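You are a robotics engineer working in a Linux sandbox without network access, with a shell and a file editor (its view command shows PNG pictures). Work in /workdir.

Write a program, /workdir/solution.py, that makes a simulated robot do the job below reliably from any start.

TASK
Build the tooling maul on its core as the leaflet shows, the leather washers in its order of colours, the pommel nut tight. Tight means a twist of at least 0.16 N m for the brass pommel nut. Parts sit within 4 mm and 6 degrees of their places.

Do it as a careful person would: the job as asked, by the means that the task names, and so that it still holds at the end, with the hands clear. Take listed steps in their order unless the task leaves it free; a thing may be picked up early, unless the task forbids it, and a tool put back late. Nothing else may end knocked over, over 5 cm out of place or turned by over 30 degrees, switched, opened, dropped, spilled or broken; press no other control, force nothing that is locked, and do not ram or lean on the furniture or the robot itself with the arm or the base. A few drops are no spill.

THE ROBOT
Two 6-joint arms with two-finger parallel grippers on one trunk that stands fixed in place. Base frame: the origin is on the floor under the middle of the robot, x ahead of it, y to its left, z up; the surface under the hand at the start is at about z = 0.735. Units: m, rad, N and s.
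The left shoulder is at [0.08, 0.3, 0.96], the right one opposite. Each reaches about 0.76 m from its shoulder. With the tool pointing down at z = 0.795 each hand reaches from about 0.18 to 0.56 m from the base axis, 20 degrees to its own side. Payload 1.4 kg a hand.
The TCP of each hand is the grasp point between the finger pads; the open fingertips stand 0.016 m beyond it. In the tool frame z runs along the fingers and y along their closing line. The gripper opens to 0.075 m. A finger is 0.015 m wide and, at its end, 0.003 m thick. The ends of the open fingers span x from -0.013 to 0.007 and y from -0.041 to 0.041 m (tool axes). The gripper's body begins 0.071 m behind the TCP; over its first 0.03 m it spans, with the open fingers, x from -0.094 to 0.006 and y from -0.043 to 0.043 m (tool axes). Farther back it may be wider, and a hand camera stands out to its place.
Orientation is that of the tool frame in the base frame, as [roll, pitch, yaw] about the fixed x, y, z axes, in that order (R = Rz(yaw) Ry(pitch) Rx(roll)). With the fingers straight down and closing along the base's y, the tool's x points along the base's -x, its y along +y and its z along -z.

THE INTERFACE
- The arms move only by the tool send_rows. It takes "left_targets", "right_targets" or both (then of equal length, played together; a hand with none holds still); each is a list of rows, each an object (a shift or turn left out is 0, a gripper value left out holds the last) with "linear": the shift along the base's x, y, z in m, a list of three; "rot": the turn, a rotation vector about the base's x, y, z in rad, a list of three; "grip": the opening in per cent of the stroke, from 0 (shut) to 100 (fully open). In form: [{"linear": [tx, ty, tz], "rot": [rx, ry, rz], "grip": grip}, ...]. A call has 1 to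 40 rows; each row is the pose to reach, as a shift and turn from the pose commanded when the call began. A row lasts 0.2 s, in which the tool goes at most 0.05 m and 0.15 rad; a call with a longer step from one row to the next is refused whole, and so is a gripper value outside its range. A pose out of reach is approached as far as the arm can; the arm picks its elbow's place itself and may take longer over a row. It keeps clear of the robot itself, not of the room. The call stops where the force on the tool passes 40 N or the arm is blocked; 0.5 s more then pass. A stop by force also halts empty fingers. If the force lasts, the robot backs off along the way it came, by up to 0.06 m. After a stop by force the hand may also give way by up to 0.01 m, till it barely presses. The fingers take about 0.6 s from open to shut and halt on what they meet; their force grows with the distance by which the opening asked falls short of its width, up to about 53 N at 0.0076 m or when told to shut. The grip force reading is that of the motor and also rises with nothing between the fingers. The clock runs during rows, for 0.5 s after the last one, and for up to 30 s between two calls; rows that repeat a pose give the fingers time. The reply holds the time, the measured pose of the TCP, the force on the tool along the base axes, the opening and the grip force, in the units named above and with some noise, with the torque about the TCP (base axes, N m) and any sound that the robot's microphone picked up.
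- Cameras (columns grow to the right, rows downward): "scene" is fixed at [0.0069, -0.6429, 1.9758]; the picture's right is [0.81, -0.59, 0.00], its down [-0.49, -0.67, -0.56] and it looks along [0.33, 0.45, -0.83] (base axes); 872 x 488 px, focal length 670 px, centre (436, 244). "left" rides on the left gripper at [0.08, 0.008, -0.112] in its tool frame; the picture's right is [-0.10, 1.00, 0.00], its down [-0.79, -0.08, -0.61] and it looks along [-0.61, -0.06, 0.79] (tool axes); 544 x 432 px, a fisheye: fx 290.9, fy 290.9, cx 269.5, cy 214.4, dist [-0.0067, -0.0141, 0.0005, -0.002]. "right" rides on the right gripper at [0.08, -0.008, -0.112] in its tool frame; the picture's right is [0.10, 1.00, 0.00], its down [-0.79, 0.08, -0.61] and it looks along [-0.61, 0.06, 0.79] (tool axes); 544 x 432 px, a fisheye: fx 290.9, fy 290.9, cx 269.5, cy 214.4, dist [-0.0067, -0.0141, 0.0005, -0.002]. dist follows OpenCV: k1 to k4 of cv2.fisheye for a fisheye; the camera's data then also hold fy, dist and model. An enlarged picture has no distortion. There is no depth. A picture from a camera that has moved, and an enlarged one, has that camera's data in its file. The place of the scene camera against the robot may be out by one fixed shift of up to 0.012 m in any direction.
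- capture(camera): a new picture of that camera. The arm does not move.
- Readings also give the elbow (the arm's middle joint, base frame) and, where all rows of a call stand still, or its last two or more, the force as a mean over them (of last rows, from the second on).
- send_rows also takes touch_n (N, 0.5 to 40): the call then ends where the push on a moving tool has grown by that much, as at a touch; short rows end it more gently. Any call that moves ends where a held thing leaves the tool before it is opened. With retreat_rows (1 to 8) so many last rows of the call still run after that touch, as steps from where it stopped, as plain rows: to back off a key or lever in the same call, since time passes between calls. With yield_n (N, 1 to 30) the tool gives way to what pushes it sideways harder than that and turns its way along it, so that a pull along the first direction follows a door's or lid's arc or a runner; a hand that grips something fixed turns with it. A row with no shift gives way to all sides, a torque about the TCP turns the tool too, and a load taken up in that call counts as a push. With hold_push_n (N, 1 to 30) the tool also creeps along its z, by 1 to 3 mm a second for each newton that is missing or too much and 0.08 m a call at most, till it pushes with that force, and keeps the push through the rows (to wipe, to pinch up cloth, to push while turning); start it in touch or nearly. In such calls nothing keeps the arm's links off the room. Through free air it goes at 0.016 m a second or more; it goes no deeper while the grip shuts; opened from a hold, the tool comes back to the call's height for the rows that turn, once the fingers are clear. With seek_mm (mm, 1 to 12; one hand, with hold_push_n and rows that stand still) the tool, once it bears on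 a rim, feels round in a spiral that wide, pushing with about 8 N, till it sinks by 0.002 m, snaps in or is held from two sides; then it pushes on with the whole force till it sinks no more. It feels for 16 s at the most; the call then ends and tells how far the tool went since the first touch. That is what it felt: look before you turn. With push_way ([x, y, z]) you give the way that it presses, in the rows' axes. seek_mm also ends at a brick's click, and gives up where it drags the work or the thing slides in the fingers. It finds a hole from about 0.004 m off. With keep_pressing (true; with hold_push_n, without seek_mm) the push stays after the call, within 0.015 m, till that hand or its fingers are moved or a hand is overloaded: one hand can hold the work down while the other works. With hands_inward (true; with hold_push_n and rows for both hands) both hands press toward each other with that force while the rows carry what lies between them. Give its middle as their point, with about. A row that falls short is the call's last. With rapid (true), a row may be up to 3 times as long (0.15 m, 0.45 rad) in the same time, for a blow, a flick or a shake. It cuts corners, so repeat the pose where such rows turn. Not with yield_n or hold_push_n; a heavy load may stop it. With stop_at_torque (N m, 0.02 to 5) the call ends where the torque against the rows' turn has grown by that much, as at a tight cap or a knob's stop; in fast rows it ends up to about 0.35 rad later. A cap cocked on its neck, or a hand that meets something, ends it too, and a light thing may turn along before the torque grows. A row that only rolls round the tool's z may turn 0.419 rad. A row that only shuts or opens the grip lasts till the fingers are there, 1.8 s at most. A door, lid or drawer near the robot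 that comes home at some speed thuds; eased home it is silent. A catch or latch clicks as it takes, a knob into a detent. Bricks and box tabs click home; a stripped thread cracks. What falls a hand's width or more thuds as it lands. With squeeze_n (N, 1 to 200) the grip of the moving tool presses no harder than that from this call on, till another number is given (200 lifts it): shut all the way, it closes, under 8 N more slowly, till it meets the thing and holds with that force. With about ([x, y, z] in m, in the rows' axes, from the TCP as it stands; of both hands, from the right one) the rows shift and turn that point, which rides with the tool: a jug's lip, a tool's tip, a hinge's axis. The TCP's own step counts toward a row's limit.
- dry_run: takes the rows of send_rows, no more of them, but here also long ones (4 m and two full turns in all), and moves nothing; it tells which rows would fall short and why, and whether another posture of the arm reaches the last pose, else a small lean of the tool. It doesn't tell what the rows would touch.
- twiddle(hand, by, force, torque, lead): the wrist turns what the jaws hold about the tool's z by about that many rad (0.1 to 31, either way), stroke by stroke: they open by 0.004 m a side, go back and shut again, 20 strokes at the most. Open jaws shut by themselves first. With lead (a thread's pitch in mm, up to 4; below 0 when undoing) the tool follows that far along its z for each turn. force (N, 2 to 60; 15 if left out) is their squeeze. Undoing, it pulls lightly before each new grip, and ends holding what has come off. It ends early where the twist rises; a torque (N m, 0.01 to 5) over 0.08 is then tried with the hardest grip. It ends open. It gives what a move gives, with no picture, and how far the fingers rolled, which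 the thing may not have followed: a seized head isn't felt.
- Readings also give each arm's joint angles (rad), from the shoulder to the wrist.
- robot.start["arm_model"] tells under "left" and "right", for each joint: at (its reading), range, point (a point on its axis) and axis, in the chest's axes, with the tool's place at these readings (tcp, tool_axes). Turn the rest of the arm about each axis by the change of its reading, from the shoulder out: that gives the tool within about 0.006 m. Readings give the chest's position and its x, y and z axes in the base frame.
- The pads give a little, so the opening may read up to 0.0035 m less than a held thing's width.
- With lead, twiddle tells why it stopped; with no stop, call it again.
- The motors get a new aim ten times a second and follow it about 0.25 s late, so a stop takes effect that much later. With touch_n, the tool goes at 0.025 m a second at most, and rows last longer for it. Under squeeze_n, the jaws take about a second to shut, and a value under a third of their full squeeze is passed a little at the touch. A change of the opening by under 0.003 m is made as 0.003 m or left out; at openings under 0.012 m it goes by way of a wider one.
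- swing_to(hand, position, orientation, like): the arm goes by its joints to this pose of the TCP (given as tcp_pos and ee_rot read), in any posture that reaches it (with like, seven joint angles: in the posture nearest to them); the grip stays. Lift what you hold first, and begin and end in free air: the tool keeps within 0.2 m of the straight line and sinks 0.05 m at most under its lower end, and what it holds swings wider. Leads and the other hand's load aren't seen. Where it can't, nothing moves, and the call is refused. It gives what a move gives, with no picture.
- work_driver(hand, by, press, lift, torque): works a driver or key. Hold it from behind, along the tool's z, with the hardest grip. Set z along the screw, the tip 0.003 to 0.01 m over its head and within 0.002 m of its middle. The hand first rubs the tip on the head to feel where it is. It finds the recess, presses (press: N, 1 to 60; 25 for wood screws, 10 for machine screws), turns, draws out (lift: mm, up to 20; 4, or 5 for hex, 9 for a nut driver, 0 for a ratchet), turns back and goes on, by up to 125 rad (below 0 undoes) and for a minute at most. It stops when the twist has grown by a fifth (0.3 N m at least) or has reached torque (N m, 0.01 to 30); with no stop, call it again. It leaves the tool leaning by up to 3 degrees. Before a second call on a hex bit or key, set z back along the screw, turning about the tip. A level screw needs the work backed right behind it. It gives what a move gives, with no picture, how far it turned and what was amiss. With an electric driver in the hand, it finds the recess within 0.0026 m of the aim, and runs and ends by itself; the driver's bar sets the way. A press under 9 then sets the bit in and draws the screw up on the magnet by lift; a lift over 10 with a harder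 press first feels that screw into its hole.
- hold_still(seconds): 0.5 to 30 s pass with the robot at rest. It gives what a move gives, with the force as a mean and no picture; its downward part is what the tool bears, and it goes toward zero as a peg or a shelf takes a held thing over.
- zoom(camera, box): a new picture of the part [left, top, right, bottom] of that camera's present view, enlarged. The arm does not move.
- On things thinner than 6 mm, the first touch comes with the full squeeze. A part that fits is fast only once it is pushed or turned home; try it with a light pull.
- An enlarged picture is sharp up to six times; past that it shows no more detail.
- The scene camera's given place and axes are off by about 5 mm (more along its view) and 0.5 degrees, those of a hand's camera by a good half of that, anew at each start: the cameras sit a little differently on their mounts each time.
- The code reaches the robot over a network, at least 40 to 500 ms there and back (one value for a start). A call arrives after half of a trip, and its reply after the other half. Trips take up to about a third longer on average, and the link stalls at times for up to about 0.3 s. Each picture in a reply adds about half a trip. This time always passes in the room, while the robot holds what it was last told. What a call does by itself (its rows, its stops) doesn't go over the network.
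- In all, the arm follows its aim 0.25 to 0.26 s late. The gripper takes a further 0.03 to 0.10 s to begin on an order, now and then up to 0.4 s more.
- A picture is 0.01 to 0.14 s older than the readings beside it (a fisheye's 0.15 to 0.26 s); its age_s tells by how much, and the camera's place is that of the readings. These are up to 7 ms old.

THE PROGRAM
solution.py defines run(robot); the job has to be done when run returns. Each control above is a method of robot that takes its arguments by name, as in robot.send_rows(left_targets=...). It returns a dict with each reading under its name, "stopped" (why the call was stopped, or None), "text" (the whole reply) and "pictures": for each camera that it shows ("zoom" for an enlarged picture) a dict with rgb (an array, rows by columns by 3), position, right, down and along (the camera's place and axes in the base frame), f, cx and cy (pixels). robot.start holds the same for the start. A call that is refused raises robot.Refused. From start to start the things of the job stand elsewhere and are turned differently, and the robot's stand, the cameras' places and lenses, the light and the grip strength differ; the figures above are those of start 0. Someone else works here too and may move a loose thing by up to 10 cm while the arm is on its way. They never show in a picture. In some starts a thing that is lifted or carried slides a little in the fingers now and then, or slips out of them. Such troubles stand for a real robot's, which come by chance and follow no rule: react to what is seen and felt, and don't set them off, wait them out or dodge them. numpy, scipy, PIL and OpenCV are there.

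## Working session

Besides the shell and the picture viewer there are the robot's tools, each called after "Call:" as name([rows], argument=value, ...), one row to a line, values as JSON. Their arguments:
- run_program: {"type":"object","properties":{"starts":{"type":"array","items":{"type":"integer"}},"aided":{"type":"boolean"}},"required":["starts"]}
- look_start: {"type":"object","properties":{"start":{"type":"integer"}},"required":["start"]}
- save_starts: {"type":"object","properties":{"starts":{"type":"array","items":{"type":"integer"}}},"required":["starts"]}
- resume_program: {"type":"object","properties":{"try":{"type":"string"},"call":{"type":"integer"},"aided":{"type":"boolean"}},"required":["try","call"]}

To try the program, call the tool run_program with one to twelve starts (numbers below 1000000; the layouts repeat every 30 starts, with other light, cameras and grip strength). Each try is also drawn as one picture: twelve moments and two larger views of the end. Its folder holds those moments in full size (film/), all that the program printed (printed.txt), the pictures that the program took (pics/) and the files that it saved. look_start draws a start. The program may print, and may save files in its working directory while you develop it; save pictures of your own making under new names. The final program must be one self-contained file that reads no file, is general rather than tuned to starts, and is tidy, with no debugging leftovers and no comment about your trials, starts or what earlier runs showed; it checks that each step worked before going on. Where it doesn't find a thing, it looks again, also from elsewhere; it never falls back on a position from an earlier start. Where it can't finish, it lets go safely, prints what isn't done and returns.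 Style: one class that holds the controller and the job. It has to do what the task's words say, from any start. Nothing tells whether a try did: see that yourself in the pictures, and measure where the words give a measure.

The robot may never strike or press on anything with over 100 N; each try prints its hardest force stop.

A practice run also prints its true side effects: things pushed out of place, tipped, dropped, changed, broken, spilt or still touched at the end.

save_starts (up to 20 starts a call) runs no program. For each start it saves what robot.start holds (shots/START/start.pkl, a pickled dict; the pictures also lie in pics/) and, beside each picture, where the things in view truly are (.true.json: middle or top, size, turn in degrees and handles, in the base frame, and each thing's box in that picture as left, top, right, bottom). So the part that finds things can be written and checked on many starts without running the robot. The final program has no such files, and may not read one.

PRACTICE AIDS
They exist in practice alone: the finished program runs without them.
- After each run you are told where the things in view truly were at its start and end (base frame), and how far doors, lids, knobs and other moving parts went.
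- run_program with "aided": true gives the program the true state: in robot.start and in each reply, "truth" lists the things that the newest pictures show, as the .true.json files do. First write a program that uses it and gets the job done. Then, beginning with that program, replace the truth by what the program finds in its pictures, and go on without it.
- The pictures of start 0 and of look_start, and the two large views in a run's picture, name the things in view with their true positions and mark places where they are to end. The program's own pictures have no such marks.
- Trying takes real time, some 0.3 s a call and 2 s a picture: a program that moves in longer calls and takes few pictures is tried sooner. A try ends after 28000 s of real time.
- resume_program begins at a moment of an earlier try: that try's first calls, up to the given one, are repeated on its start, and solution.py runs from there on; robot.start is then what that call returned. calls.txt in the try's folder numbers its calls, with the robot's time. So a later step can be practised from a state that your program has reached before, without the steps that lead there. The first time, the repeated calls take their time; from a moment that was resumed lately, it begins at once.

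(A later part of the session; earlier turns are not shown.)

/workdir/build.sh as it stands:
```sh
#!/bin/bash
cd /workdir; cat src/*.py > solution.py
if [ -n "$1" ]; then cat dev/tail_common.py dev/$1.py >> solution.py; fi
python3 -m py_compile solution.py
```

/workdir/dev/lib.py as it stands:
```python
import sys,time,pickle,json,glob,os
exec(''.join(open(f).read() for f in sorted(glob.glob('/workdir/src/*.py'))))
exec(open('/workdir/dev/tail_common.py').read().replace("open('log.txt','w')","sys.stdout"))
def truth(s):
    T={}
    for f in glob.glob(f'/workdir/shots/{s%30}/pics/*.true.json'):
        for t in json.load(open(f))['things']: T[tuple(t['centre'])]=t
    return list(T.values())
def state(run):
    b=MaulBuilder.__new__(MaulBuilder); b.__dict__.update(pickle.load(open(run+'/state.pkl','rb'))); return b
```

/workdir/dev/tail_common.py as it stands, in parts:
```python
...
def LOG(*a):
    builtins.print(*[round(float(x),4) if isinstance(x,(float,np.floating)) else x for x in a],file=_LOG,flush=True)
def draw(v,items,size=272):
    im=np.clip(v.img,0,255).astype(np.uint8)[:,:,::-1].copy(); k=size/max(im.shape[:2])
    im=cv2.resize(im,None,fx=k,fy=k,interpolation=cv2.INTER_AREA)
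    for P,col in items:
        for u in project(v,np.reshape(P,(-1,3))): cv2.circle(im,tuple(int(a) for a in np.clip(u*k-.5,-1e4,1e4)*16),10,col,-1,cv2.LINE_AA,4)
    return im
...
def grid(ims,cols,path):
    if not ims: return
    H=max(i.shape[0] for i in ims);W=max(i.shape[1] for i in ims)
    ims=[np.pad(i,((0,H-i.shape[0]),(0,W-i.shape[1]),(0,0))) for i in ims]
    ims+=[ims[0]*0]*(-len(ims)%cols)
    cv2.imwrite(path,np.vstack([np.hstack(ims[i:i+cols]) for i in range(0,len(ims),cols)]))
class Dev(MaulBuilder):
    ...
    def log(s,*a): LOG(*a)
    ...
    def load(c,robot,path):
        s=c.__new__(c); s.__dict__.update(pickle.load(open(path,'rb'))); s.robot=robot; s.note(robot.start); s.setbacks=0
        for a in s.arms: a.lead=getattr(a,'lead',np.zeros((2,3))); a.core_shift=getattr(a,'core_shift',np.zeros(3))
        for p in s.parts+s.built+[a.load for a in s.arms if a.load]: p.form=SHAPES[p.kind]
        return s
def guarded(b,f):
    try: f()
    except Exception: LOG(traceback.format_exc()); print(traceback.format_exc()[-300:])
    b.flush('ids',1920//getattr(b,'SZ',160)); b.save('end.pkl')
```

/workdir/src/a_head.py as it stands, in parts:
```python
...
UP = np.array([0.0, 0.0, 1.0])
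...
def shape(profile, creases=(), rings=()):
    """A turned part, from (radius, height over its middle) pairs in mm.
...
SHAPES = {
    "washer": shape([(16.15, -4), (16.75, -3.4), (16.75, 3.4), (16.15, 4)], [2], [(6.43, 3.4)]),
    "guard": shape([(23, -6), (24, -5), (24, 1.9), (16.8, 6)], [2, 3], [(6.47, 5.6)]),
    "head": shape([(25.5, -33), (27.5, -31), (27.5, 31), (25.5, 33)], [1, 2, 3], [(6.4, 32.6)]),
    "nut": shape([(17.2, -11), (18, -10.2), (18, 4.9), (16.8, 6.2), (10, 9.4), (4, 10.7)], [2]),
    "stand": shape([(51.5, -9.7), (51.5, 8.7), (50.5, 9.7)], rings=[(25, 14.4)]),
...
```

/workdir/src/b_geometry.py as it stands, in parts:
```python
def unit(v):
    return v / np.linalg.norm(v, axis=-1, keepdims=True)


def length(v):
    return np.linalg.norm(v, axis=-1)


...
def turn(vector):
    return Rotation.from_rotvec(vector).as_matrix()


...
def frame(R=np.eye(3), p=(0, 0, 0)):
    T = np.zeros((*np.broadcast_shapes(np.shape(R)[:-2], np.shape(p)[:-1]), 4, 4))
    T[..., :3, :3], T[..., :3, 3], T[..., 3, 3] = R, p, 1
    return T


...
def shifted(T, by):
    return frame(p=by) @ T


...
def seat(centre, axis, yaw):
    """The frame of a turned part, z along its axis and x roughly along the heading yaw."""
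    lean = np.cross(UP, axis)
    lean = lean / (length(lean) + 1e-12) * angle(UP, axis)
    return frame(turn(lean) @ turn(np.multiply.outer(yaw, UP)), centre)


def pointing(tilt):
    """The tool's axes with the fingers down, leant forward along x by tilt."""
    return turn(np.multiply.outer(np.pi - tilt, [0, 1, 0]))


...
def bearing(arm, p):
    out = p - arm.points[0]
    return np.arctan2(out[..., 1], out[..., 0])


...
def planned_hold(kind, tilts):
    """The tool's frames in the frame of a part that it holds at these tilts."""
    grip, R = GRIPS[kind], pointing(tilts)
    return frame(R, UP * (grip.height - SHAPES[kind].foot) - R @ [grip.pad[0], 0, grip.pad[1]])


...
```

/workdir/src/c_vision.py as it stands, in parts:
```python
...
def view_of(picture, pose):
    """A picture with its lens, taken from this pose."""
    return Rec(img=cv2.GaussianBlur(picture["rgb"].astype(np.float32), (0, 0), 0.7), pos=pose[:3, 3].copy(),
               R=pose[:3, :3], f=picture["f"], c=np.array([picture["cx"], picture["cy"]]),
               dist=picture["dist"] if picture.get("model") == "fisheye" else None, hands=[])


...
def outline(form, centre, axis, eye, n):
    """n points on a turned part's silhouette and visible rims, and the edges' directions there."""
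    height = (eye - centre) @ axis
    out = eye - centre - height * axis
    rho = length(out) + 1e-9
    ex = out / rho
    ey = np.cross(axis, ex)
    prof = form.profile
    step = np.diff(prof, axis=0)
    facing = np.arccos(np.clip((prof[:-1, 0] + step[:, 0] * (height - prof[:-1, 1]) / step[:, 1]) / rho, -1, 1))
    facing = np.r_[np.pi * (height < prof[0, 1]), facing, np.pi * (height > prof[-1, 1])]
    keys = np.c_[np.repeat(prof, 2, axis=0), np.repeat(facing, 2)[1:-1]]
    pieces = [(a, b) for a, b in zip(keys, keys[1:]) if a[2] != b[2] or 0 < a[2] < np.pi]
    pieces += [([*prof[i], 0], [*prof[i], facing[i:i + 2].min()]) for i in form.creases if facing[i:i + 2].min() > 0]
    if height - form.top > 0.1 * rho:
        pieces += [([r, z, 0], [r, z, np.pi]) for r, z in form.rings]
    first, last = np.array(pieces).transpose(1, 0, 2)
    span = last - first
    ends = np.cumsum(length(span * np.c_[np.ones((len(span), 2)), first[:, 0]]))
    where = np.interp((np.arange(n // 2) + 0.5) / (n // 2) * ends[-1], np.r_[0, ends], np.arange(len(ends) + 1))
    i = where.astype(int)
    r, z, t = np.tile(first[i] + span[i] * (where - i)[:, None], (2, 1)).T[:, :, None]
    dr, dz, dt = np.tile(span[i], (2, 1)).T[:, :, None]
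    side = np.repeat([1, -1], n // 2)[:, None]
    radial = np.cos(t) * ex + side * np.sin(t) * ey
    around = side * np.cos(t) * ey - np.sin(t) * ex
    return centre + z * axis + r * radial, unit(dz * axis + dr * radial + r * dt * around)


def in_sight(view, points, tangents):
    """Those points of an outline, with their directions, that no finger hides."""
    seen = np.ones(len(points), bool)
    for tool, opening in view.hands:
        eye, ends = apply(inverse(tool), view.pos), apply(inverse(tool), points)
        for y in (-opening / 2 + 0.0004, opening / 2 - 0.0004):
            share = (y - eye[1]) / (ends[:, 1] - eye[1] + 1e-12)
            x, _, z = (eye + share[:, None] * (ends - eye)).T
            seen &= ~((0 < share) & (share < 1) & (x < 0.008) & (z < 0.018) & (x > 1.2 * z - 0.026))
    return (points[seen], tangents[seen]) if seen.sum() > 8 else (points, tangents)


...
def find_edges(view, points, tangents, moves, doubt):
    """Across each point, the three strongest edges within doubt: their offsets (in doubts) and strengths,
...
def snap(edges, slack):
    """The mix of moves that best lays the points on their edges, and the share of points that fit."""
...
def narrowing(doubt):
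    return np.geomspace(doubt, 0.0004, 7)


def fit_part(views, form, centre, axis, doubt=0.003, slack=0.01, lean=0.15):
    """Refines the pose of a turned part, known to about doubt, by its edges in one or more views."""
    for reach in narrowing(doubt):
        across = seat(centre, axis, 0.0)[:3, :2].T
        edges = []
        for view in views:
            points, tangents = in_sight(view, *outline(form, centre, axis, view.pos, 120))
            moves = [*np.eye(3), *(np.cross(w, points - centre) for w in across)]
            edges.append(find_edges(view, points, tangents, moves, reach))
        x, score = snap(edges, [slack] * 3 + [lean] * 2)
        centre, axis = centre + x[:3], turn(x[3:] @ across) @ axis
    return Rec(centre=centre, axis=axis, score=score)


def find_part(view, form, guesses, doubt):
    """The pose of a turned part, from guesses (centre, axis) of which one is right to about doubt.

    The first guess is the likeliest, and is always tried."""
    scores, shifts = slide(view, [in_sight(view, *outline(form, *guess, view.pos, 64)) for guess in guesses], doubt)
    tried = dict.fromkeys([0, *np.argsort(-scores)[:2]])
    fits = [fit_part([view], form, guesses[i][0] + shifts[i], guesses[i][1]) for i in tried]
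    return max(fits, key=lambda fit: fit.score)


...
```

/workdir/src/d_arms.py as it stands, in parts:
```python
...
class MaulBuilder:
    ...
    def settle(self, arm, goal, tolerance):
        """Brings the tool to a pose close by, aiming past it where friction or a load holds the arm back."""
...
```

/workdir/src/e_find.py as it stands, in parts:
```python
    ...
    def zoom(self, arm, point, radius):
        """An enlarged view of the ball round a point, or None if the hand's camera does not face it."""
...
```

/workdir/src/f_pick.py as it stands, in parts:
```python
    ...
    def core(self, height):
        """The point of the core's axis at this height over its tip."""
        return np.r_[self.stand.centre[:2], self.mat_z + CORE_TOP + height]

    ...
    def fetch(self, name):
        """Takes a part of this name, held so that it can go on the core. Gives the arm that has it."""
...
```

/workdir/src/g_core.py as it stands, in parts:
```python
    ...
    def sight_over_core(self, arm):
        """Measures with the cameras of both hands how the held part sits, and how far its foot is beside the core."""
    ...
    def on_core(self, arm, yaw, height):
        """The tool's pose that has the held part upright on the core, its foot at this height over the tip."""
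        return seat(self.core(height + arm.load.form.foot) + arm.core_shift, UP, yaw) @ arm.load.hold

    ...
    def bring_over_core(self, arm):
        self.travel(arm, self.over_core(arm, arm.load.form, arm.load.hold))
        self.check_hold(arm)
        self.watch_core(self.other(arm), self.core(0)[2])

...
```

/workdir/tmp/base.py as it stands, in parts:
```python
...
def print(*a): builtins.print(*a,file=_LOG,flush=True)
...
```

```bash
cd /workdir && L=runs/019_start10/log.txt; grep -n "TROUBLE\|PICK\|BUILT\|NEW\|PUT\|stopped\|SOUND\|SAVED\|^calib\|Error" $L | cut -c1-200 | sed 's/  */ /g'; grep "hold error" $L | head -12; grep "^line up" $L | wc -l; tail -22 $L | cut -c1-300
```

```text
30:calib [-0. -0.1 -0.1 -3.7 -0.8 3.5 -0. -0. 0.2] [ 0. 0.1 0.1 3.3 -1.1 2.1 0. -0. 0.9] 0.7439 14 [ 0.4939 -0.0402 0.7543] (array([ 0.4957, -0.0398]), array([0.1763, 0.3673])) cpu 7.0
51:calib [-0. -0.4 0. -3.3 -1.2 1.2 -0. 0. 1. ] [ 0. -1.5 0.2 4.8 -0.8 3.3 -0. 0. 4.3] 0.7435 19 [ 0.4982 -0.0441 0.754 ] (array([ 0.4941, -0.0434]), array([0.1712, 0.3675])) cpu 11.6
75:calib [ 0. -0.6 1.2 -4.3 -1.1 1.6 -0. -0.6 1.4] [ 0. -0.6 1.6 2.5 -0.9 3.4 0. 0.6 2.7] 0.7436 19 [ 0.498 -0.0447 0.7544] (array([ 0.4965, -0.0432]), array([0.1715, 0.3665])) cpu 15.7
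98:calib [-0.1 -0.1 0.5 -4.1 -1.2 1.4 0.1 -1.1 0.6] [-0.1 -0.2 0.9 2.8 -0.9 3.4 -0.1 1.1 1.9] 0.7437 19 [ 0.4999 -0.0431 0.7542] (array([ 0.4969, -0.0431]), array([0.173, 0.368])) cpu 20.6
128:calib [ 0.1 -0. 0.4 -4. -1.2 1.4 0.4 0.1 0.5] [ 0.2 -0.2 0.4 3.5 -0.9 3.5 -0.4 -0.1 1.9] 0.7438 19 [ 0.4988 -0.0428 0.7547] (array([ 0.4958, -0.0398]), array([0.173, 0.371])) cpu 25.7
143:calib [ 0.1 -0.2 0.7 -4.1 -1.2 1.4 0.4 -0. 0.8] [ 0.2 -0.2 0.6 3.3 -0.9 3.5 -0.4 0. 2. ] 0.7437 19 [ 0.4988 -0.0427 0.7546] (array([ 0.4958, -0.04 ]), array([0.173 , 0.3707])) cpu 31.
144:SAVED at call 240
164:PICK head [0.5799 0.2827 0.7758] left [10. 60.] 0.0154 0.8391
168:TROUBLE the head is no longer where it was
173:NEW head [0.5794 0.2845 0.7757]
174:PICK head [0.5794 0.2845 0.7757] left [10. 60.] 0.0154 0.8384
177:TROUBLE the head is no longer where it was
182:NEW head [0.5792 0.2846 0.7757]
183:PICK head [0.5792 0.2846 0.7757] left [30. 60.] 0.0153 0.8092
230:BUILT 1 call 297 cpu 35.8081
231:PICK guard [ 0.3367 -0.1066 0.7498] right [ 0. 45.] 0.0187 0.5005
303:TROUBLE the guard did not go on the core
305:PUT DOWN [ 0.5158 -0.16 0.7497]
311:PICK guard [ 0.5144 -0.1601 0.7512] right [ 0. 45.] 0.02 0.629
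349:BUILT 2 call 378 cpu 39.5288
350:PICK black [ 0.4499 -0.2273 0.7475] right [ 0. 45.] 0.0185 0.5609
396:BUILT 3 call 410 cpu 42.6128
397:PICK burgundy [ 0.3885 -0.3491 0.7476] right [ 0. 45.] 0.0186 0.4957
442:BUILT 4 call 441 cpu 45.3374
443:PICK tan [0.3558 0.1059 0.7482] left [ 0. 45.] 0.0192 0.5134
508:TROUBLE the tan did not go on the core
509:PUT DOWN [0.5558 0.08 0.7477]
516:PICK tan [ 0.4106 -0.0996 0.7482] right [ 0. 45.] 0.0192 0.5633
553:BUILT 5 call 513 cpu 53.9096
554:PICK tan [0.4728 0.0512 0.7479] left [ 0. 45.] 0.0189 0.6432
623:TROUBLE could not line the tan up with the core
624:PUT DOWN [0.4558 0.06 0.7477]
631:PICK tan [0.4573 0.0585 0.7516] left [ 0. 45.] 0.0215 0.6091
675:TROUBLE the tan did not go on the core
676:PUT DOWN [0.4558 0.06 0.7477]
683:PICK tan [0.4289 0.3147 0.7475] left [30. 45.] 0.0172 0.5456
738:BUILT 6 call 636 cpu 65.7429
739:PICK tan [0.4589 0.0581 0.7507] left [ 0. 45.] 0.0209 0.6146
806:TROUBLE could not line the tan up with the core
807:PUT DOWN [0.4558 0.06 0.7477]
814:PICK tan [0.4564 0.0602 0.7512] left [ 0. 45.] 0.0219 0.605
861:BUILT 7 call 717 cpu 73.117
862:PICK burgundy [ 0.3914 -0.2389 0.7479] right [ 0. 45.] 0.019 0.4979
902:BUILT 8 call 747 cpu 75.467
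903:PICK black [0.4629 0.1516 0.7473] left [ 0. 45.] 0.0183 0.5953
950:BUILT 9 call 780 cpu 78.053
951:PICK tan [0.5563 0.0801 0.7504] left [ 0. 45.] 0.0215 0.6872
1001:TROUBLE the tan did not go on the core
1002:PUT DOWN [0.4558 0.06 0.7477]
1009:PICK tan [0.4561 0.0588 0.752 ] left [ 0. 45.] 0.0216 0.6074
1061:TROUBLE the tan did not go on the core
1062:PUT DOWN [0.4558 0.06 0.7477]
1066: send 857 l [0.463 0.0539 0.763 ] err [0. 0. 0.] [0. 0. 0.] F [-1.3 0.9 -1.1] M [-0.01, -0.07, 0.0] w 0.0448 t 886.8 stopped in row 2 (left hand): the force on the tool passed its limit at 40 
1069:PICK tan [0.459 0.0566 0.7507] left [30. 45.] 0.019 0.6285
1129:BUILT 10 call 901 cpu 87.918
1130:PICK tan [0.6205 0.2179 0.7489] left [ 0. 45.] 0.0199 0.7209
1171:BUILT 11 call 933 cpu 90.3339
1172:PICK black [ 0.5766 -0.3081 0.7474] right [ 0. 45.] 0.0184 0.6823
1210:BUILT 12 call 963 cpu 92.2496
1211:PICK burgundy [ 0.6472 -0.1165 0.7474] right [-10. 45.] 0.0127 0.8756
1259:BUILT 13 call 997 cpu 94.0153
1260:PICK tan [ 0.6271 -0.2418 0.7473] right [ 0. 45.] 0.0182 0.7367
1299:BUILT 14 call 1027 cpu 96.1922
1300:PICK tan [ 0.6224 -0.0184 0.7471] left [ 0. 45.] 0.0181 0.8143
1365:TROUBLE could not line the tan up with the core
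1366:PUT DOWN [0.4558 0.06 0.7477]
1373:PICK tan [0.4578 0.0592 0.7506] left [ 0. 45.] 0.021 0.6119
1411:BUILT 15 call 1101 cpu 100.0893
1412:PICK tan [0.4942 0.3179 0.7474] left [20. 45.] 0.0102 0.8352
1452:BUILT 16 call 1131 cpu 101.6028
1453:PICK burgundy [ 0.534 -0.4058 0.747 ] right [-20. 45.] 0.0062 1.0351
1491:BUILT 17 call 1158 cpu 102.8369
1492:PICK black [0.6309 0.154 0.7469] left [ 0. 45.] 0.0179 0.7589
1541:BUILT 18 call 1193 cpu 104.3991
1542:6.98 times; it has an f, cx and cy of its own ['stopped', 'text', '6.98 times; it has an f, cx and cy of its own', 'pictures']
hold error [0.2601 0.3349 1.3711] [-0.0332  0.0876 -0.    ]
hold error [0.4906 0.0066 1.167 ] [-0.051   0.0793 -0.    ]
hold error [ 1.0649  0.2805 -0.0895] [0.0058 0.2451 0.    ]
hold error [ 2.118   0.8202 -0.1502] [0.0299 0.1823 0.    ]
hold error [-0.0743 -0.8385  0.3448] [-0.3615  0.2305 -0.0007]
hold error [-1.012   0.6463  0.5545] [0.0477 0.3673 0.0002]
hold error [ 1.0156 -0.6605  0.4993] [-0.2565  0.2099 -0.0005]
hold error [ 3.6781  0.9072 -0.2179] [ 0.7544 -1.3654 -0.009 ]
hold error [ 0.6351  0.1046 -0.6216] [ 0.0735 -0.1306 -0.0001]
hold error [ 3.4946  0.1722 -1.9257] [-0.2759 -1.6501  0.004 ]
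hold error [ 0.6032  0.9894 -0.1049] [0.1953 0.145  0.0002]
hold error [ 3.585  -0.1192 -1.5422] [-0.244  -1.6404  0.0035]
65
  send 1183 l [ 0.4926 -0.0393  1.0139] err [-1.9  0.4 -3.4] [ 0.3  0.7 -0.3] F [-0.4  1.4 -0.8] M [-0.05, 0.04, 0.0] w 0.0303 t 1299.4 
  send 1184 l [ 0.4936 -0.0393  1.0156] err [-1.1  0.1 -2.9] [ 0.2  0.6 -0.3] F [-1.1  1.  -1. ] M [-0.04, -0.02, -0.02] w 0.0303 t 1300.4 
core 0.39 0.39
views 321 black [ 2.1 -2.1 -1.1] 1.5 0.67
core -1.31 0.15
views 322 black [ 3.9  1.7 -1.8] 1.4 0.76
lean [-0.0389 -0.1278] [0.1595 0.0868]
line up [ 0.5297 -1.1604  0.    ] [ 0.8844 -0.2816  0.    ] [ 1.7661 -0.5539  3.17  ]
  send 1187 l [ 0.4924 -0.0378  0.9983] err [-2.5  0.9 -3.4] [ 0.4  0.6 -0.3] F [ 4.7 -4.   1.2] M [0.03, 0.03, 0.02] w 0.0303 t 1302.4 
core 0.01 0.13
views 323 black [-2.   1.7  0.2] 0.6 0.38
core -1.3 0.14
views 324 black [ 6.1  0.5 -2.3] 1.4 0.67
lean [0.5492 0.0304] [ 0.1576 -0.0735]
entered 10.1701 [-0.6665  0.5726  0.    ] 0.55
lowest -0.0234 -0.0254
  send 1190 l [ 0.4947 -0.0394  0.9866] err [-2.   0.9 -1.4] [ 0.1  0.6 -0.1] F [ 3.3 -2.7  2.1] M [0.05, 0.07, -0.01] w 0.0303 t 1304.2 
  send 1191 l [ 0.4939 -0.0391  0.9849] err [-0.9  0.2 -1.7] [ 0.2  0.2 -0. ] F [ 0.4 -0.7  0.2] M [0.01, 0.02, -0.02] w 0.0474 t 1305.6 
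  send 1192 l [0.4364 0.0051 1.0043] err [-2.3  1.1 -0.5] [ 0.3  0.3 -0.3] F [ 3.9 -2.3  0.8] M [0.02, -0.02, -0.01] w 0.0474 t 1307.2 
again 325 black [ 0.4986 -0.0442  0.9725] d [-0.2 -1.5  2.7] 0.8 tilt 0.8 0.61
BUILT 18 call 1193 cpu 104.3991
6.98 times; it has an f, cx and cy of its own ['stopped', 'text', '6.98 times; it has an f, cx and cy of its own', 'pictures']
```

```bash
cd /workdir && L=runs/019_start10/log.txt; sed -n '165,168p;255,303p;480,508p' $L | grep -v "send" | cut -c1-150 | sed 's/  */ /g'; sed -n '1062,1068p' $L | cut -c1-330| sed 's/  */ /g'; ls runs/019_start10/*.jpg
```

```text
TROUBLE the head is no longer where it was
core 0.6 0.34
views 20 guard [-2.5 -0.2 -1.3] 1.6 0.52
lean [1.7455 1.229 ] [0.4662 0.3905]
line up [-3.9381 -0.7547 0. ] [3.2961 0.3313 0. ] [2.9821 1.3177 4.9531]
core -1.84 0.43
views 21 guard [ 0. -0.1 0. ] 1.5 0.48
core 0.6 0.36
views 22 guard [-4.2 6.4 -1.4] 0.8 0.4
lean [-0.3427 -0.0412] [0.3285 0.3429]
line up [2.9158 2.0718 0. ] [ 0.0936 -2.1794 0. ] [2.9821 1.3177 4.9531]
core -0.88 0.41
views 23 guard [-0.2 -0.1 0.1] 0.7 0.47
core 0.59 0.35
views 24 guard [-0.7 -1. -0.4] 1.7 0.31
lean [-1.0411 -0.6278] [-0.2634 0.0446]
line up [-1.3883 -2.0523 0. ] [2.1931 0.4595 0. ] [3.3171 2.3418 3.7163]
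core 0.44 0.36
views 25 guard [ 0.2 -0.1 0. ] 0.3 0.49
core 0.67 0.37
views 26 guard [-5.4 6. -0.5] 1.0 0.37
lean [0.4089 0.4146] [-0.2616 -0.1563]
line up [2.8617 0.8663 0. ] [-0.7168 0.0417 0. ] [2.6277 1.9955 2.5406]
core 0.16 0.43
views 27 guard [0. 0.1 0.1] 0.6 0.5
core 0.29 0.34
views 28 guard [-6.6 4.7 -0.6] 0.9 0.43
lean [0.0954 0.1627] [-0.1416 0.0117]
line up [-0.8527 -0.1056 0. ] [0.6932 0.6695 0. ] [2.5885 1.8967 4.677 ]
core 0.66 0.24
views 29 guard [-0.1 0.2 -0.2] 1.4 0.46
core 1.23 0.14
views 30 guard [-1.2 4.5 0.5] 2.1 0.32
lean [-3.8406 -2.4212] [-2.0522 -1.1824]
entered 0.8925 [9.8396 6.4582 0. ] 4.5306
TROUBLE the guard did not go on the core
core -1.03 0.32
views 75 tan [12.1 -0.8 -3.9] 1.6 0.47
lean [-0.5964 0.7207] [ 0.1435 -0.2645]
line up [ 2.4419 -2.9297 0. ] [-7.1803 2.6988 0. ] [ 0.7226 -0.7474 2.0594]
core -1.35 0.36
views 76 tan [-1.6 1.1 0.2] 0.4 0.31
core -1.05 0.31
views 77 tan [12.5 -0.1 -4.4] 0.9 0.35
lean [ 0.4306 -0.536 ] [0.0232 0.2114]
line up [-2.6903 0.4674 0. ] [-5.6454 3.2597 0. ] [0.3269 0.2406 1.3463]
core 0.37 0.37
views 78 tan [ 2.3 -1.5 -0.7] 0.8 0.31
core -1.04 0.3
views 79 tan [10.8 1.1 -3.6] 0.3 0.36
lean [ 0.3918 -0.1124] [ 0.17 -0.2218]
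line up [-1.1539 -0.4091 0. ] [-2.5664 2.8603 0. ] [0.6296 0.1552 0.1004]
core 2.07 0.28
views 80 tan [-1.7 1.6 -0.2] 0.8 0.3
core -0.48 0.18
views 81 tan [12.4 0.3 -2.6] 0.7 0.29
lean [-1.5344 1.2072] [-1.9668 1.7029]
entered -1.9639 [ 5.6314 -6.7399 0. ] 1.9516
TROUBLE the tan did not go on the core
PUT DOWN [0.4558 0.06 0.7477]
 send 854 l [0.4609 0.055 0.8255] err [ 0.8 -1.6 2.1] [-0. 0.3 0.2] F [-0.3 0. 2.5] M [0.03, 0.03, 0.02] w 0.0303 t 882.3 
 send 855 l [0.4591 0.0569 0.771 ] err [-1. 0. 0.6] [0.1 0.5 0.3] F [-1.3 1.5 1.4] M [0.02, 0.02, 0.02] w 0.0303 t 884.1 
 send 856 l [0.4627 0.0547 0.7626] err [ 2.6 -2.3 5. ] [-0.6 -0.4 0.2] F [-8.1 4.4 9. ] M [-0.08, 0.06, -0.04] w 0.0303 t 886.0 
 send 857 l [0.463 0.0539 0.763 ] err [0. 0. 0.] [0. 0. 0.] F [-1.3 0.9 -1.1] M [-0.01, -0.07, 0.0] w 0.0448 t 886.8 stopped in row 2 (left hand): the force on the tool passed its limit at 40 N (the readings are from after the stop); the commanded pose is now the measured one
 send 858 l [0.463 0.054 0.826] err [-0. 0.1 -2. ] [-0.1 -0. -0.1] F [-0.6 -0.3 -2.6] M [-0.06, -0.05, -0.03] w 0.0414 t 888.6 
 send 859 r [ 0.3515 -0.1301 1.0008] err [ 0.2 -0.6 0.1] [-0. 0. -0.1] F [2.6 0.9 1.4] M [0.01, 0.03, -0.02] w 0.067 t 890.0 
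runs/019_start10/ids0.jpg
runs/019_start10/ids1.jpg
runs/019_start10/ids2.jpg
runs/019_start10/ids3.jpg
runs/019_start10/ids4.jpg
runs/019_start10/ids5.jpg
runs/019_start10/ids6.jpg
runs/019_start10/ids7.jpg
runs/019_start10/ids8.jpg
runs/019_start10/survey0.jpg
runs/019_start10/survey1.jpg
```

View /workdir/runs/019_start10/ids2.jpg

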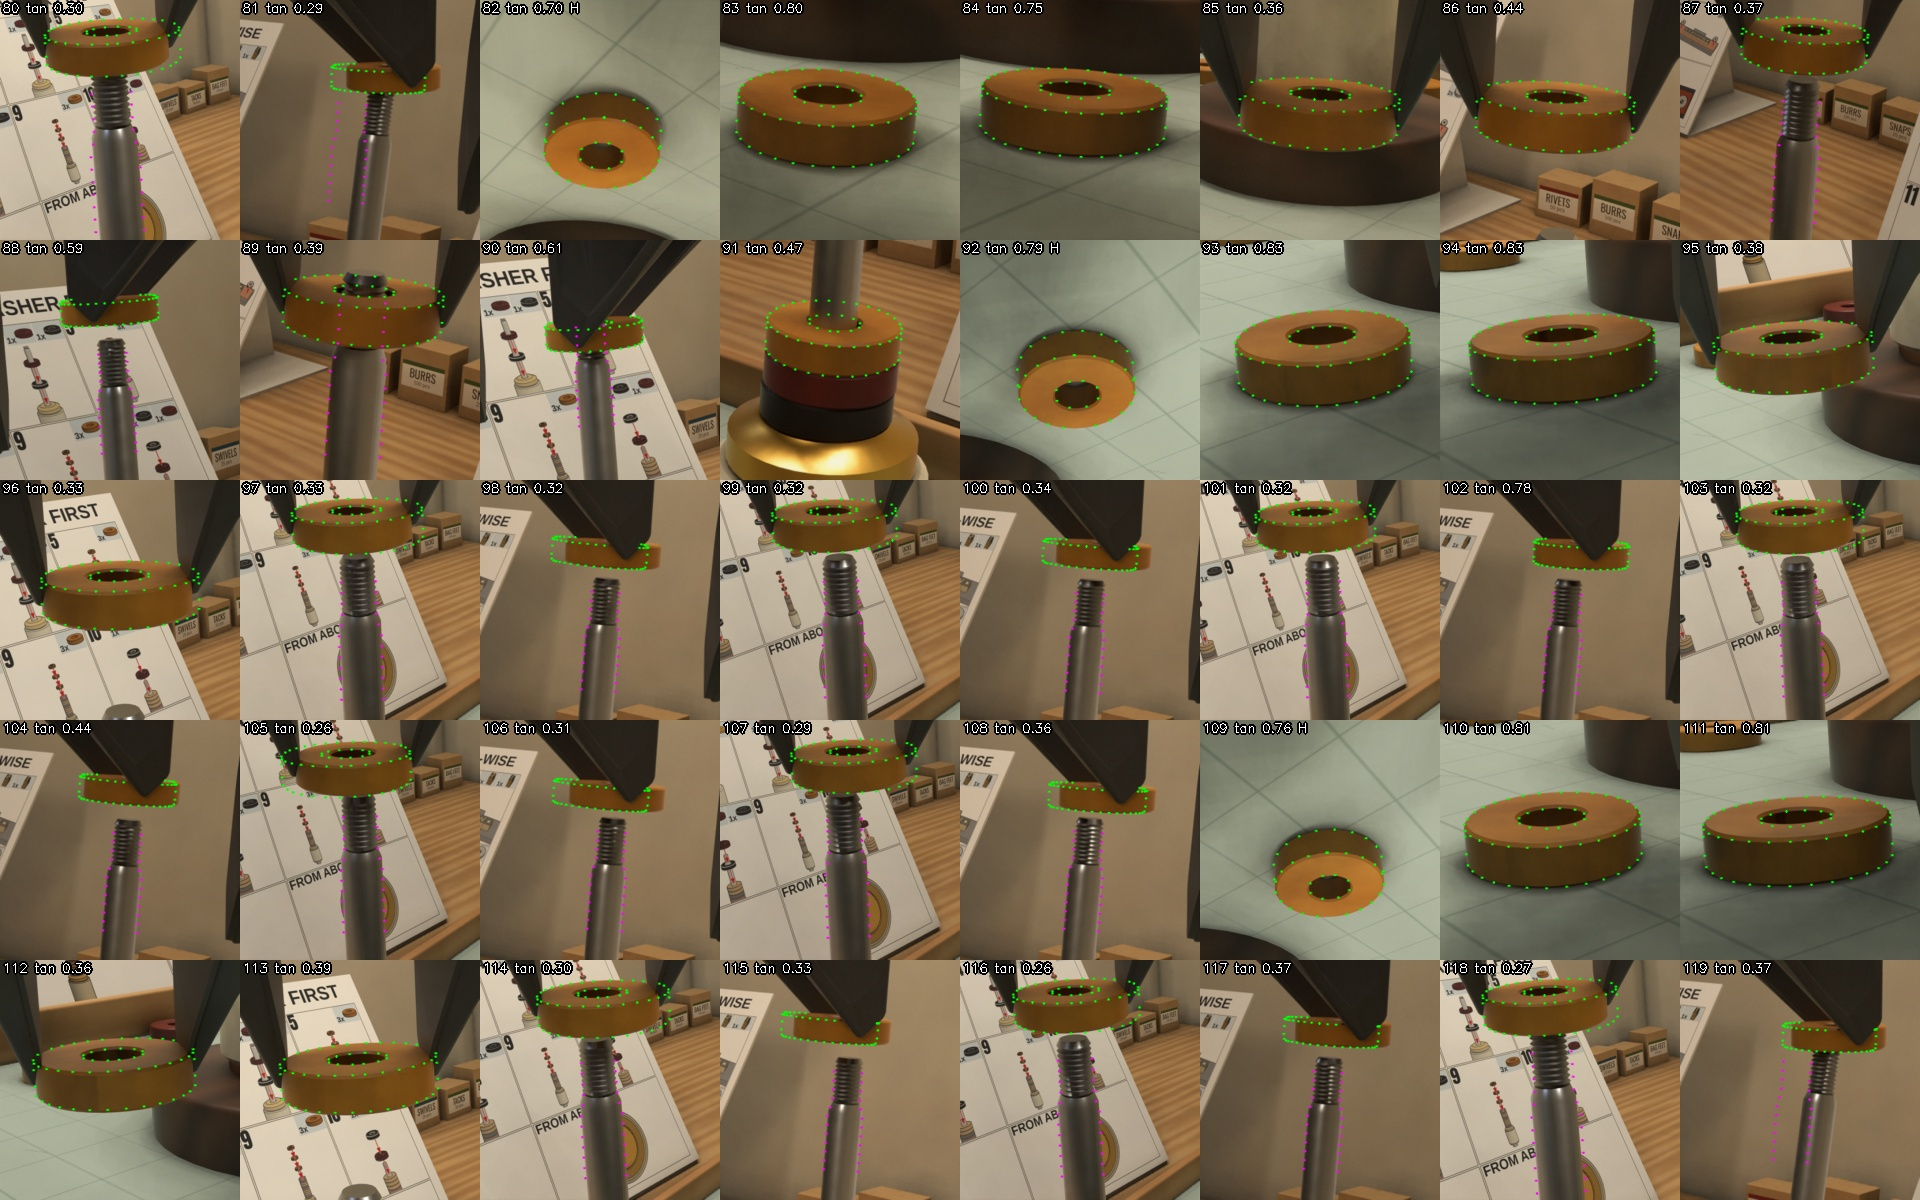

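```bash
cd /workdir && sed -n '554,570p' runs/019_start10/log.txt | cut -c1-140 | sed 's/  */ /g'; ls runs/019_start10/pics | awk -F_ '$1>=555 && $1<=640' | grep png | tr '\n' ' '; grep -c . runs/019_start10/calls.txt; sed -n '514,530p' runs/019_start10/calls.txt
```

```text
PICK tan [0.4728 0.0512 0.7479] left [ 0. 45.] 0.0189 0.6432
 send 514 r [ 0.3361 -0.3564 0.9296] err [ 1.6 -0.8 -0.3] [-0.3 -0.3 0.2] F [ 3.2 -1.1 1.2] M [-0.04, -0.03, 0.03] w 0.0474 t 462.2 
 send 515 l [0.3644 0.0627 1.0011] err [-0.6 0.7 -0. ] [-0.2 0.5 0.1] F [ 0.3 -0.5 0.8] M [0.02, 0.04, 0.0] w 0.0474 t 463.0 
 send 516 l [0.4648 0.0555 0.8274] err [-1.7 0.5 0.4] [0.1 0.5 0. ] F [-2.3 1.9 0.5] M [0.03, 0.04, 0.05] w 0.0474 t 465.4 
fit 92 tan OK [0.4724 0.0493 0.75 ] 0.79 z2.3 t0.7 [0.42 0.88] True
 send 520 l [0.4656 0.0536 0.7768] err [-0.6 0.3 0.9] [ 0.4 0.1 -0.1] F [-2.6 1.7 1.9] M [0.03, 0.03, -0.02] w 0.0474 t 468.2 
again 93 tan [0.4712 0.0489 0.75 ] d [-1.2 -0.4 -0.1] 0.0 tilt 0.7 0.83
 send 522 l [0.4647 0.053 0.7654] err [-0.2 0.1 1.5] [ 0.4 0. -0.1] F [-0.2 0.2 1.4] M [0.04, 0.03, 0.01] w 0.0474 t 470.2 
again 94 tan [0.4704 0.0483 0.7501] d [-0.8 -0.6 0.1] 0.0 tilt 0.7 0.83
hold error [0.2059 0.8979 1.3077] [0.305 0.2002 0.0005]
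 send 524 l [0.4644 0.0527 0.7651] err [-0.5 -0.2 1.2] [0. 0.1 0. ] F [-2.5 1.3 1.9] M [-0.01, 0.02, 0.04] w 0.0307 t 472.5 
 send 525 l [0.4641 0.0519 0.8037] err [-0.5 -1.2 -1.5] [ 0. -0. -0.2] F [-0.4 0.5 -2.2] M [-0.03, 0.0, -0.01] w 0.0307 t 474.1 
again 95 tan [0.4674 0.0502 0.7897] d [-2.3 3.1 1.4] 2.0 tilt 1.7 0.38
hold error [ 3.3116 -0.4794 -0.2255] [ 0.1133 -1.7769 -0.0018]
 send 527 l [ 0.4934 -0.0391 1.0337] err [-2. 1.4 -0.3] [0.1 0.6 0.1] F [-5.2 2.8 -1.9] M [0.02, 0.06, 0.01] w 0.0303 t 479.4 
again 96 tan [ 0.4954 -0.0406 1.0206] d [-1.4 0.6 0.8] 2.3 tilt 2.2 0.33
 send 529 r [ 0.3509 -0.1279 1.0002] err [-1.2 1. -1.1] [-0.2 0.5 0.1] F [3.2 2.2 2.7] M [-0.05, 0.09, -0.06] w 0.0474 t 482.4 
556_zoom.png 560_zoom.png 561_left.png 562_zoom.png 564_zoom.png 566_zoom.png 569_zoom.png 572_zoom.png 577_zoom.png 578_zoom.png 581_zoom.png 582_zoom.png 586_zoom.png 587_zoom.png 592_zoom.png 593_zoom.png 596_zoom.png 597_zoom.png 600_zoom.png 601_zoom.png 612_zoom.png 613_left.png 614_zoom.png 618_zoom.png 620_zoom.png 623_zoom.png 626_zoom.png 630_zoom.png 631_zoom.png 635_zoom.png 636_zoom.png 638_zoom.png 639_zoom.png 1193
514 462.2 s send_rows
515 463.0 s send_rows
516 465.4 s send_rows
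517 465.6 s zoom
518 465.8 s capture
519 466.2 s zoom
520 468.2 s send_rows
521 468.4 s zoom
522 470.2 s send_rows
523 470.4 s zoom
524 472.5 s send_rows
525 474.1 s send_rows
526 474.2 s zoom
527 479.4 s send_rows
528 479.5 s zoom
529 482.4 s send_rows
530 483.6 s send_rows
```

```bash
cd /workdir && python3 - <<'EOF'
import cv2,json,numpy as np
def warp(n,ref):
    d='runs/019_start10/pics/%d_zoom'
    a,b=json.load(open(d%n+'.json')),json.load(open(d%ref+'.json'))
    k=b['f']/a['f']; M=np.array([[k,0,b['cx']-k*a['cx']],[0,k,b['cy']-k*a['cy']]])
    return cv2.warpAffine(cv2.imread(d%n+'.png'),M,(544,544),flags=cv2.INTER_CUBIC)[::-1,::-1]
A,B,C=warp(566,569),warp(569,569),warp(572,569)
for im in (A:=A.copy(),B:=B.copy(),C:=C.copy()):
    for x in range(0,544,68): cv2.line(im,(x,0),(x,544),(255,255,0),1); cv2.line(im,(0,x),(544,x),(255,255,0),1)
cv2.imwrite('tmp/v.png',np.hstack([A,B,C]))
EOF
```

```text
(no output)
```

View /workdir/tmp/v.png

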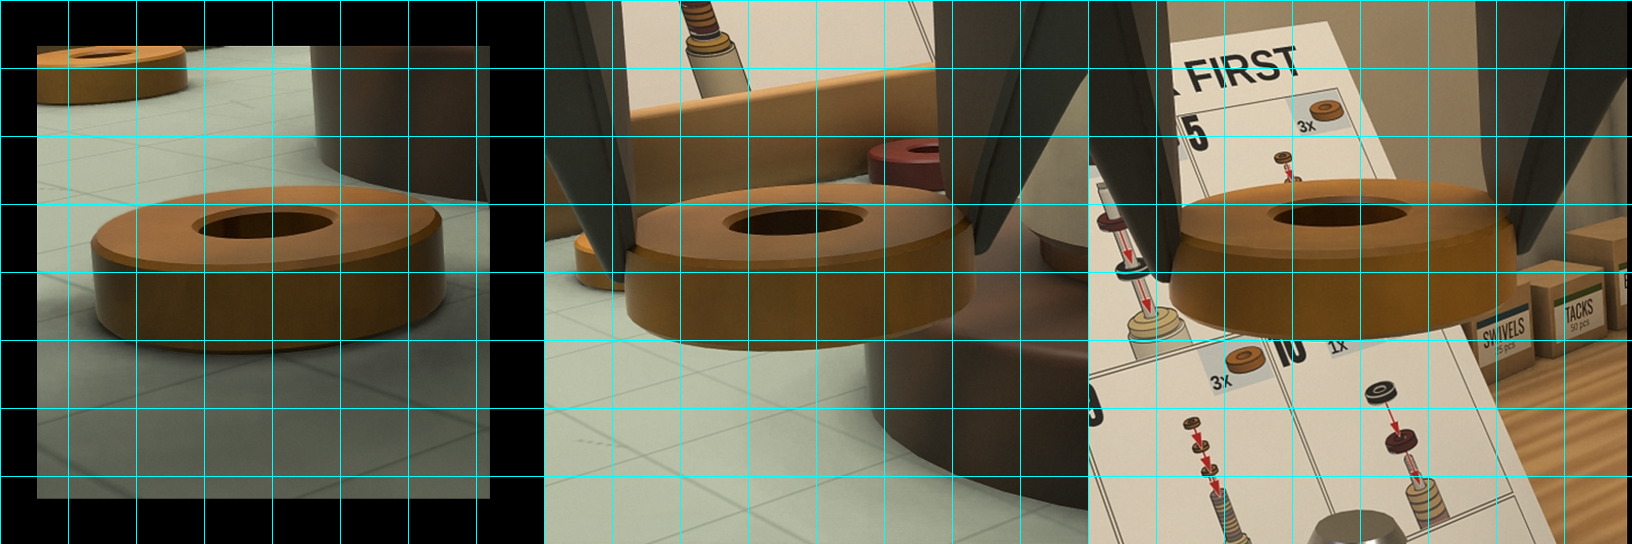

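```bash
cd /workdir && cat > tmp/fitdbg.py <<'EOF'
exec(open('/workdir/dev/lib.py').read())
b=state('runs/019_start10'); arm=b.arms[0]
def load(n,opening):
    d='runs/019_start10/pics/%d_zoom'%n; p=json.load(open(d+'.json')); p['rgb']=cv2.imread(d+'.png')[:,:,::-1]
    tool=frame(pointing(np.radians(45)))
    v=view_of(p,tool@shifted(arm.mount,arm.camera_shift)); v.hands=[(tool,opening)]; return v
form=SHAPES['washer']; c0=-planned_hold('washer',np.radians(45))[:3,3]
ims=[]
for n,op in ((566,.047),(569,.0307),(569,.047),(572,.0303),(572,.047)):
    v=load(n,op)
    f=find_part(v,form,[(c0,UP)],0.008); g=fit_part([v],form,c0,UP)
    print(n,op,((f.centre-c0)*1e3).round(1),np.degrees(f.axis[:2]).round(1),round(f.score,2),'|',((g.centre-c0)*1e3).round(1),np.degrees(g.axis[:2]).round(1),round(g.score,2))
    ims.append(draw(v,[(in_sight(v,*outline(form,f.centre,f.axis,v.pos,120))[0],(0,255,0))],640)[::-1,::-1][130:480])
grid(ims,3,'tmp/v.png')
EOF
python3 tmp/fitdbg.py
```

```text
566 0.047 [-0.2 -1.1 -1.2] [-0.1  0.3] 0.83 | [-0.4 -1.  -0.8] [1.1 1.2] 0.35
569 0.0307 [-0.3  0.2 -0.7] [-0.1 -0.1] 0.69 | [-3.6  0.2  0.3] [1.8 0. ] 0.39
569 0.047 [-0.3  0.2 -0.7] [-0.1 -0.1] 0.67 | [-3.5  0.2  0.3] [1.8 0.1] 0.37
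572 0.0303 [ 1.1  0.2 -0.3] [-0.  -1.7] 0.67 | [ 1.1  0.2 -0.3] [-0.  -1.7] 0.67
572 0.047 [ 1.1  0.2 -0.3] [-0.  -1.7] 0.66 | [ 1.1  0.2 -0.3] [-0.  -1.7] 0.66
```

View /workdir/tmp/v.png

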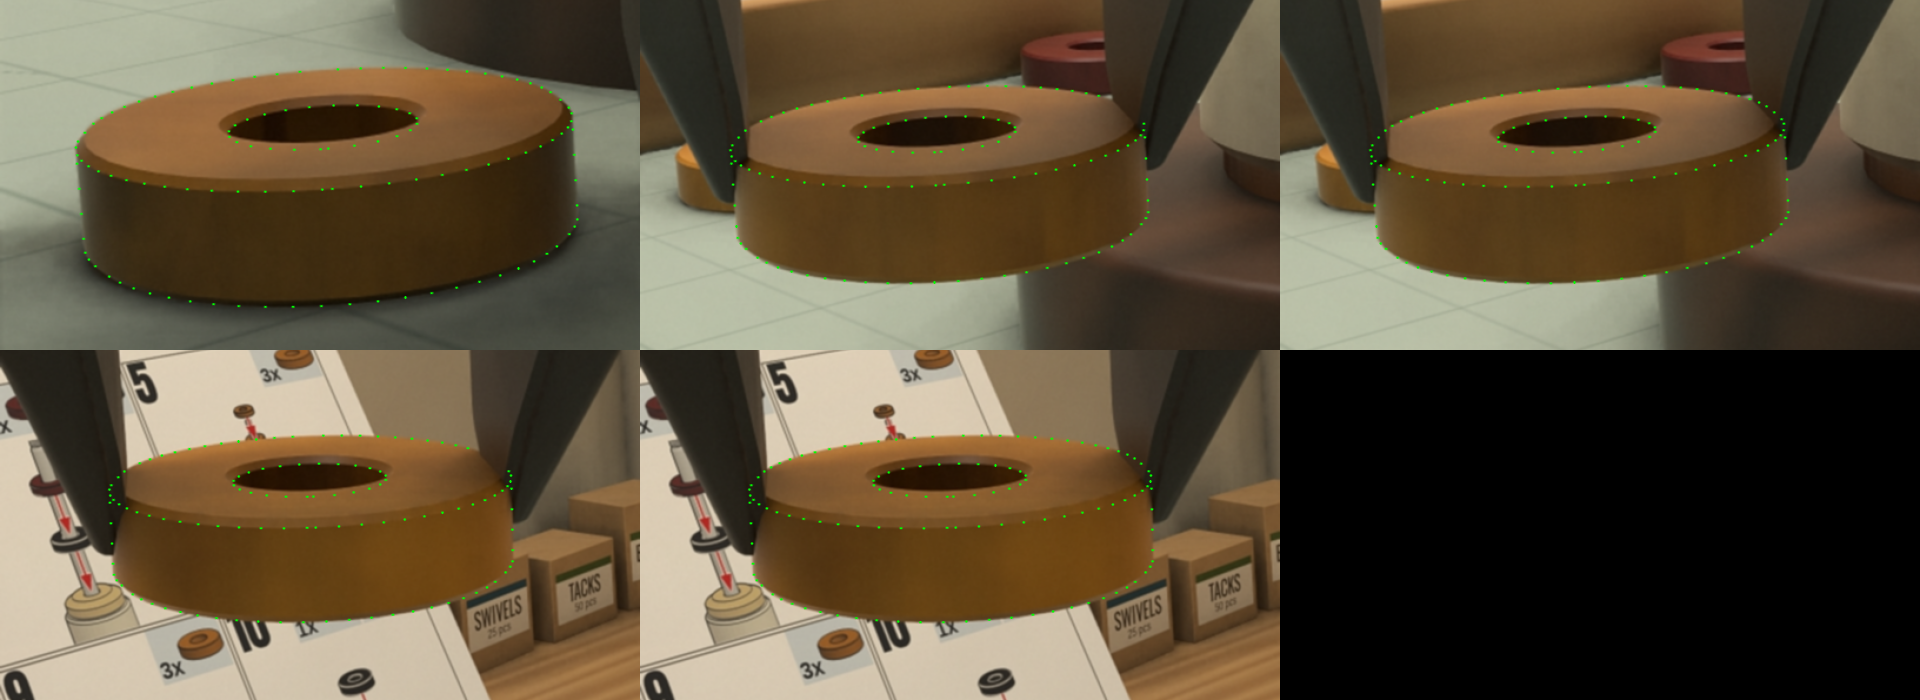

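```bash
cd /workdir && python3 - <<'EOF'
p='src/c_vision.py'; s=open(p).read()
s=s.replace("""        pieces += [([r, z, 0], [r, z, np.pi]) for r, z in form.rings]
""","""        for r, z in form.rings:
            chamfer = max(form.top - z, 0)
            hidden = np.arccos(min((height - form.top) / rho, 1))
            pieces += [([r + chamfer, z + chamfer, 0], [r + chamfer, z + chamfer, hidden]), ([r, z, hidden], [r, z, np.pi])]
""")
s=s.replace("""            share = (y - eye[1]) / (ends[:, 1] - eye[1] + 1e-12)
            x, _, z = (eye + share[:, None] * (ends - eye)).T
            seen &= ~((0 < share) & (share < 1) & (x < 0.008) & (z < 0.018) & (x > 1.2 * z - 0.026))
""","""            share = (y - eye[1]) / (ends[:, 1] - eye[1] + 1e-12)
            for x, _, z in (ends.T, (eye + share[:, None] * (ends - eye)).T):
                seen &= ~((0 < share) & (share < 1) & (x < 0.008) & (z < 0.018) & (x > 1.2 * z - 0.026))
""")
s=s.replace("""    fits = [fit_part([view], form, guesses[i][0] + shifts[i], guesses[i][1]) for i in tried]
    return max(fits, key=lambda fit: fit.score)
""","""    fits = [fit_part(view, form, guesses[i][0] + shifts[i], guesses[i][1], reach) for i in tried for reach in (0.001, 0.003)]
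    best = max(fits, key=lambda fit: fit.score)
    return max(best, fit_part(view, form, best.centre, best.axis, 0.002), key=lambda fit: fit.score)
""")
old=s[s.index("def fit_part("):s.index("def find_part(")]
s=s.replace(old,'''def fit_part(view, form, centre, axis, doubt):
    """Refines the pose of a turned part, known to about doubt, by its edges."""
    for reach in narrowing(doubt):
        across = seat(centre, axis, 0.0)[:3, :2].T
        points, tangents = in_sight(view, *outline(form, centre, axis, view.pos, 140))
        moves = [*np.eye(3), *(np.cross(w, points - centre) for w in across)]
        x, score = snap([find_edges(view, points, tangents, moves, reach)], [0.01] * 3 + [0.15] * 2)
        centre, axis = centre + x[:3], turn(x[3:] @ across) @ axis
    return Rec(centre=centre, axis=axis, score=score)


''')
open(p,'w').write(s)
EOF
cat > tmp/fitdbg2.py <<'EOF'
exec(open('/workdir/dev/lib.py').read())
import re
b=state('runs/019_start10')
# zooms in order of the log
calls=[l.split() for l in open('runs/019_start10/calls.txt')]
zs=sorted(glob.glob('runs/019_start10/pics/*_zoom.json'),key=lambda f:int(os.path.basename(f).split('_')[0]))
zc=[int(c[0]) for c in calls if c[3]=='zoom']; Z=dict(zip(zc,zs))
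cases=[]; last=None
for l in open('runs/019_start10/log.txt'):
    m=re.match(r'\s+send (\d+) (\w).* w ([\d.]+)',l)
    if m: last=(int(m[1]),m[2],float(m[3]))
    m=re.match(r'again \d+ (tan|black|burgundy)',l)
    if m and last[2]<0.035 and last[0]+1 in Z: cases.append((Z[last[0]+1],last[1],last[2],m[1]))
print(len(cases))
rng=np.random.default_rng(0)
for cre in ([2],[3],[2,3]):
    form=shape([(16.15, -4), (16.75, -3.4), (16.75, 3.4), (16.15, 4)], cre, [(6.43, 3.4)]); c0=-planned_hold('washer',np.radians(45))[:3,3]
    S=[];D=[];C=[]
    for f,a,op,name in cases:
        arm=b.arms[a=='r']; p=json.load(open(f)); p['rgb']=cv2.imread(f[:-4]+'png')[:,:,::-1]
        tool=frame(pointing(np.radians(45))); v=view_of(p,tool@shifted(arm.mount,arm.camera_shift)); v.hands=[(tool,op)]
        fs=[find_part(v,form,[(c0+rng.normal(0,.002,3),unit(UP+rng.normal(0,.03,3)))],.008) for k in range(4)]
        best=max(fs,key=lambda f:f.score); S.append(best.score); D+=[length(f.centre-best.centre) for f in fs]; C.append(best.centre-c0)
    print(cre,'score',np.percentile(S,[0,10,50]).round(2),'bad',np.mean(np.array(D)>.001).round(2),np.max(D).round(4),'x',(np.percentile(np.array(C)[:,0],[0,10,50,90,100])*1e3).round(1))
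EOF
time python3 tmp/fitdbg2.py
```

```text
46
[2] score [0.64 0.7  0.77] bad 0.13 0.0125 x [-3.3 -2.2 -1.   0.2  1.1]
[3] score [0.71 0.8  0.85] bad 0.03 0.0145 x [-3.1 -2.2 -1.1  0.2  1. ]
[2, 3] score [0.71 0.76 0.8 ] bad 0.04 0.0088 x [-3.1 -2.2 -1.1  0.1  1. ]
real	0m23.913s
user	0m23.513s
sys	0m0.140s
```

```bash
cd /workdir && sed -i 's/(16.75, 3.4), (16.15, 4)\], \[2\]/(16.75, 3.4), (16.15, 4)], [2, 3]/' src/a_head.py
cat > dev/t_nut1.py <<'EOF'
def run(robot):
    b=Dev.load(robot,'/workdir/runs/019_start10/end.pkl'); b.SZ=480
    def job():
        arm=b.fetch('nut')
        b.bring_over_core(arm)
        yaw=bearing(arm,b.core(0))
        b.settle(arm,b.on_core(arm,yaw,0.008),0.001)
        LOG(b.sight_over_core(arm))
        for h in b.arms:
            v=b.zoom(h,arm.load.centre,0.026); pickle.dump((v,arm.load),open(f'nut_{h.name}.pkl','wb'))
        LOG('CALLS',b.calls)
    guarded(b,job)
EOF
./build.sh t_nut1
```

```text
(no output)
```

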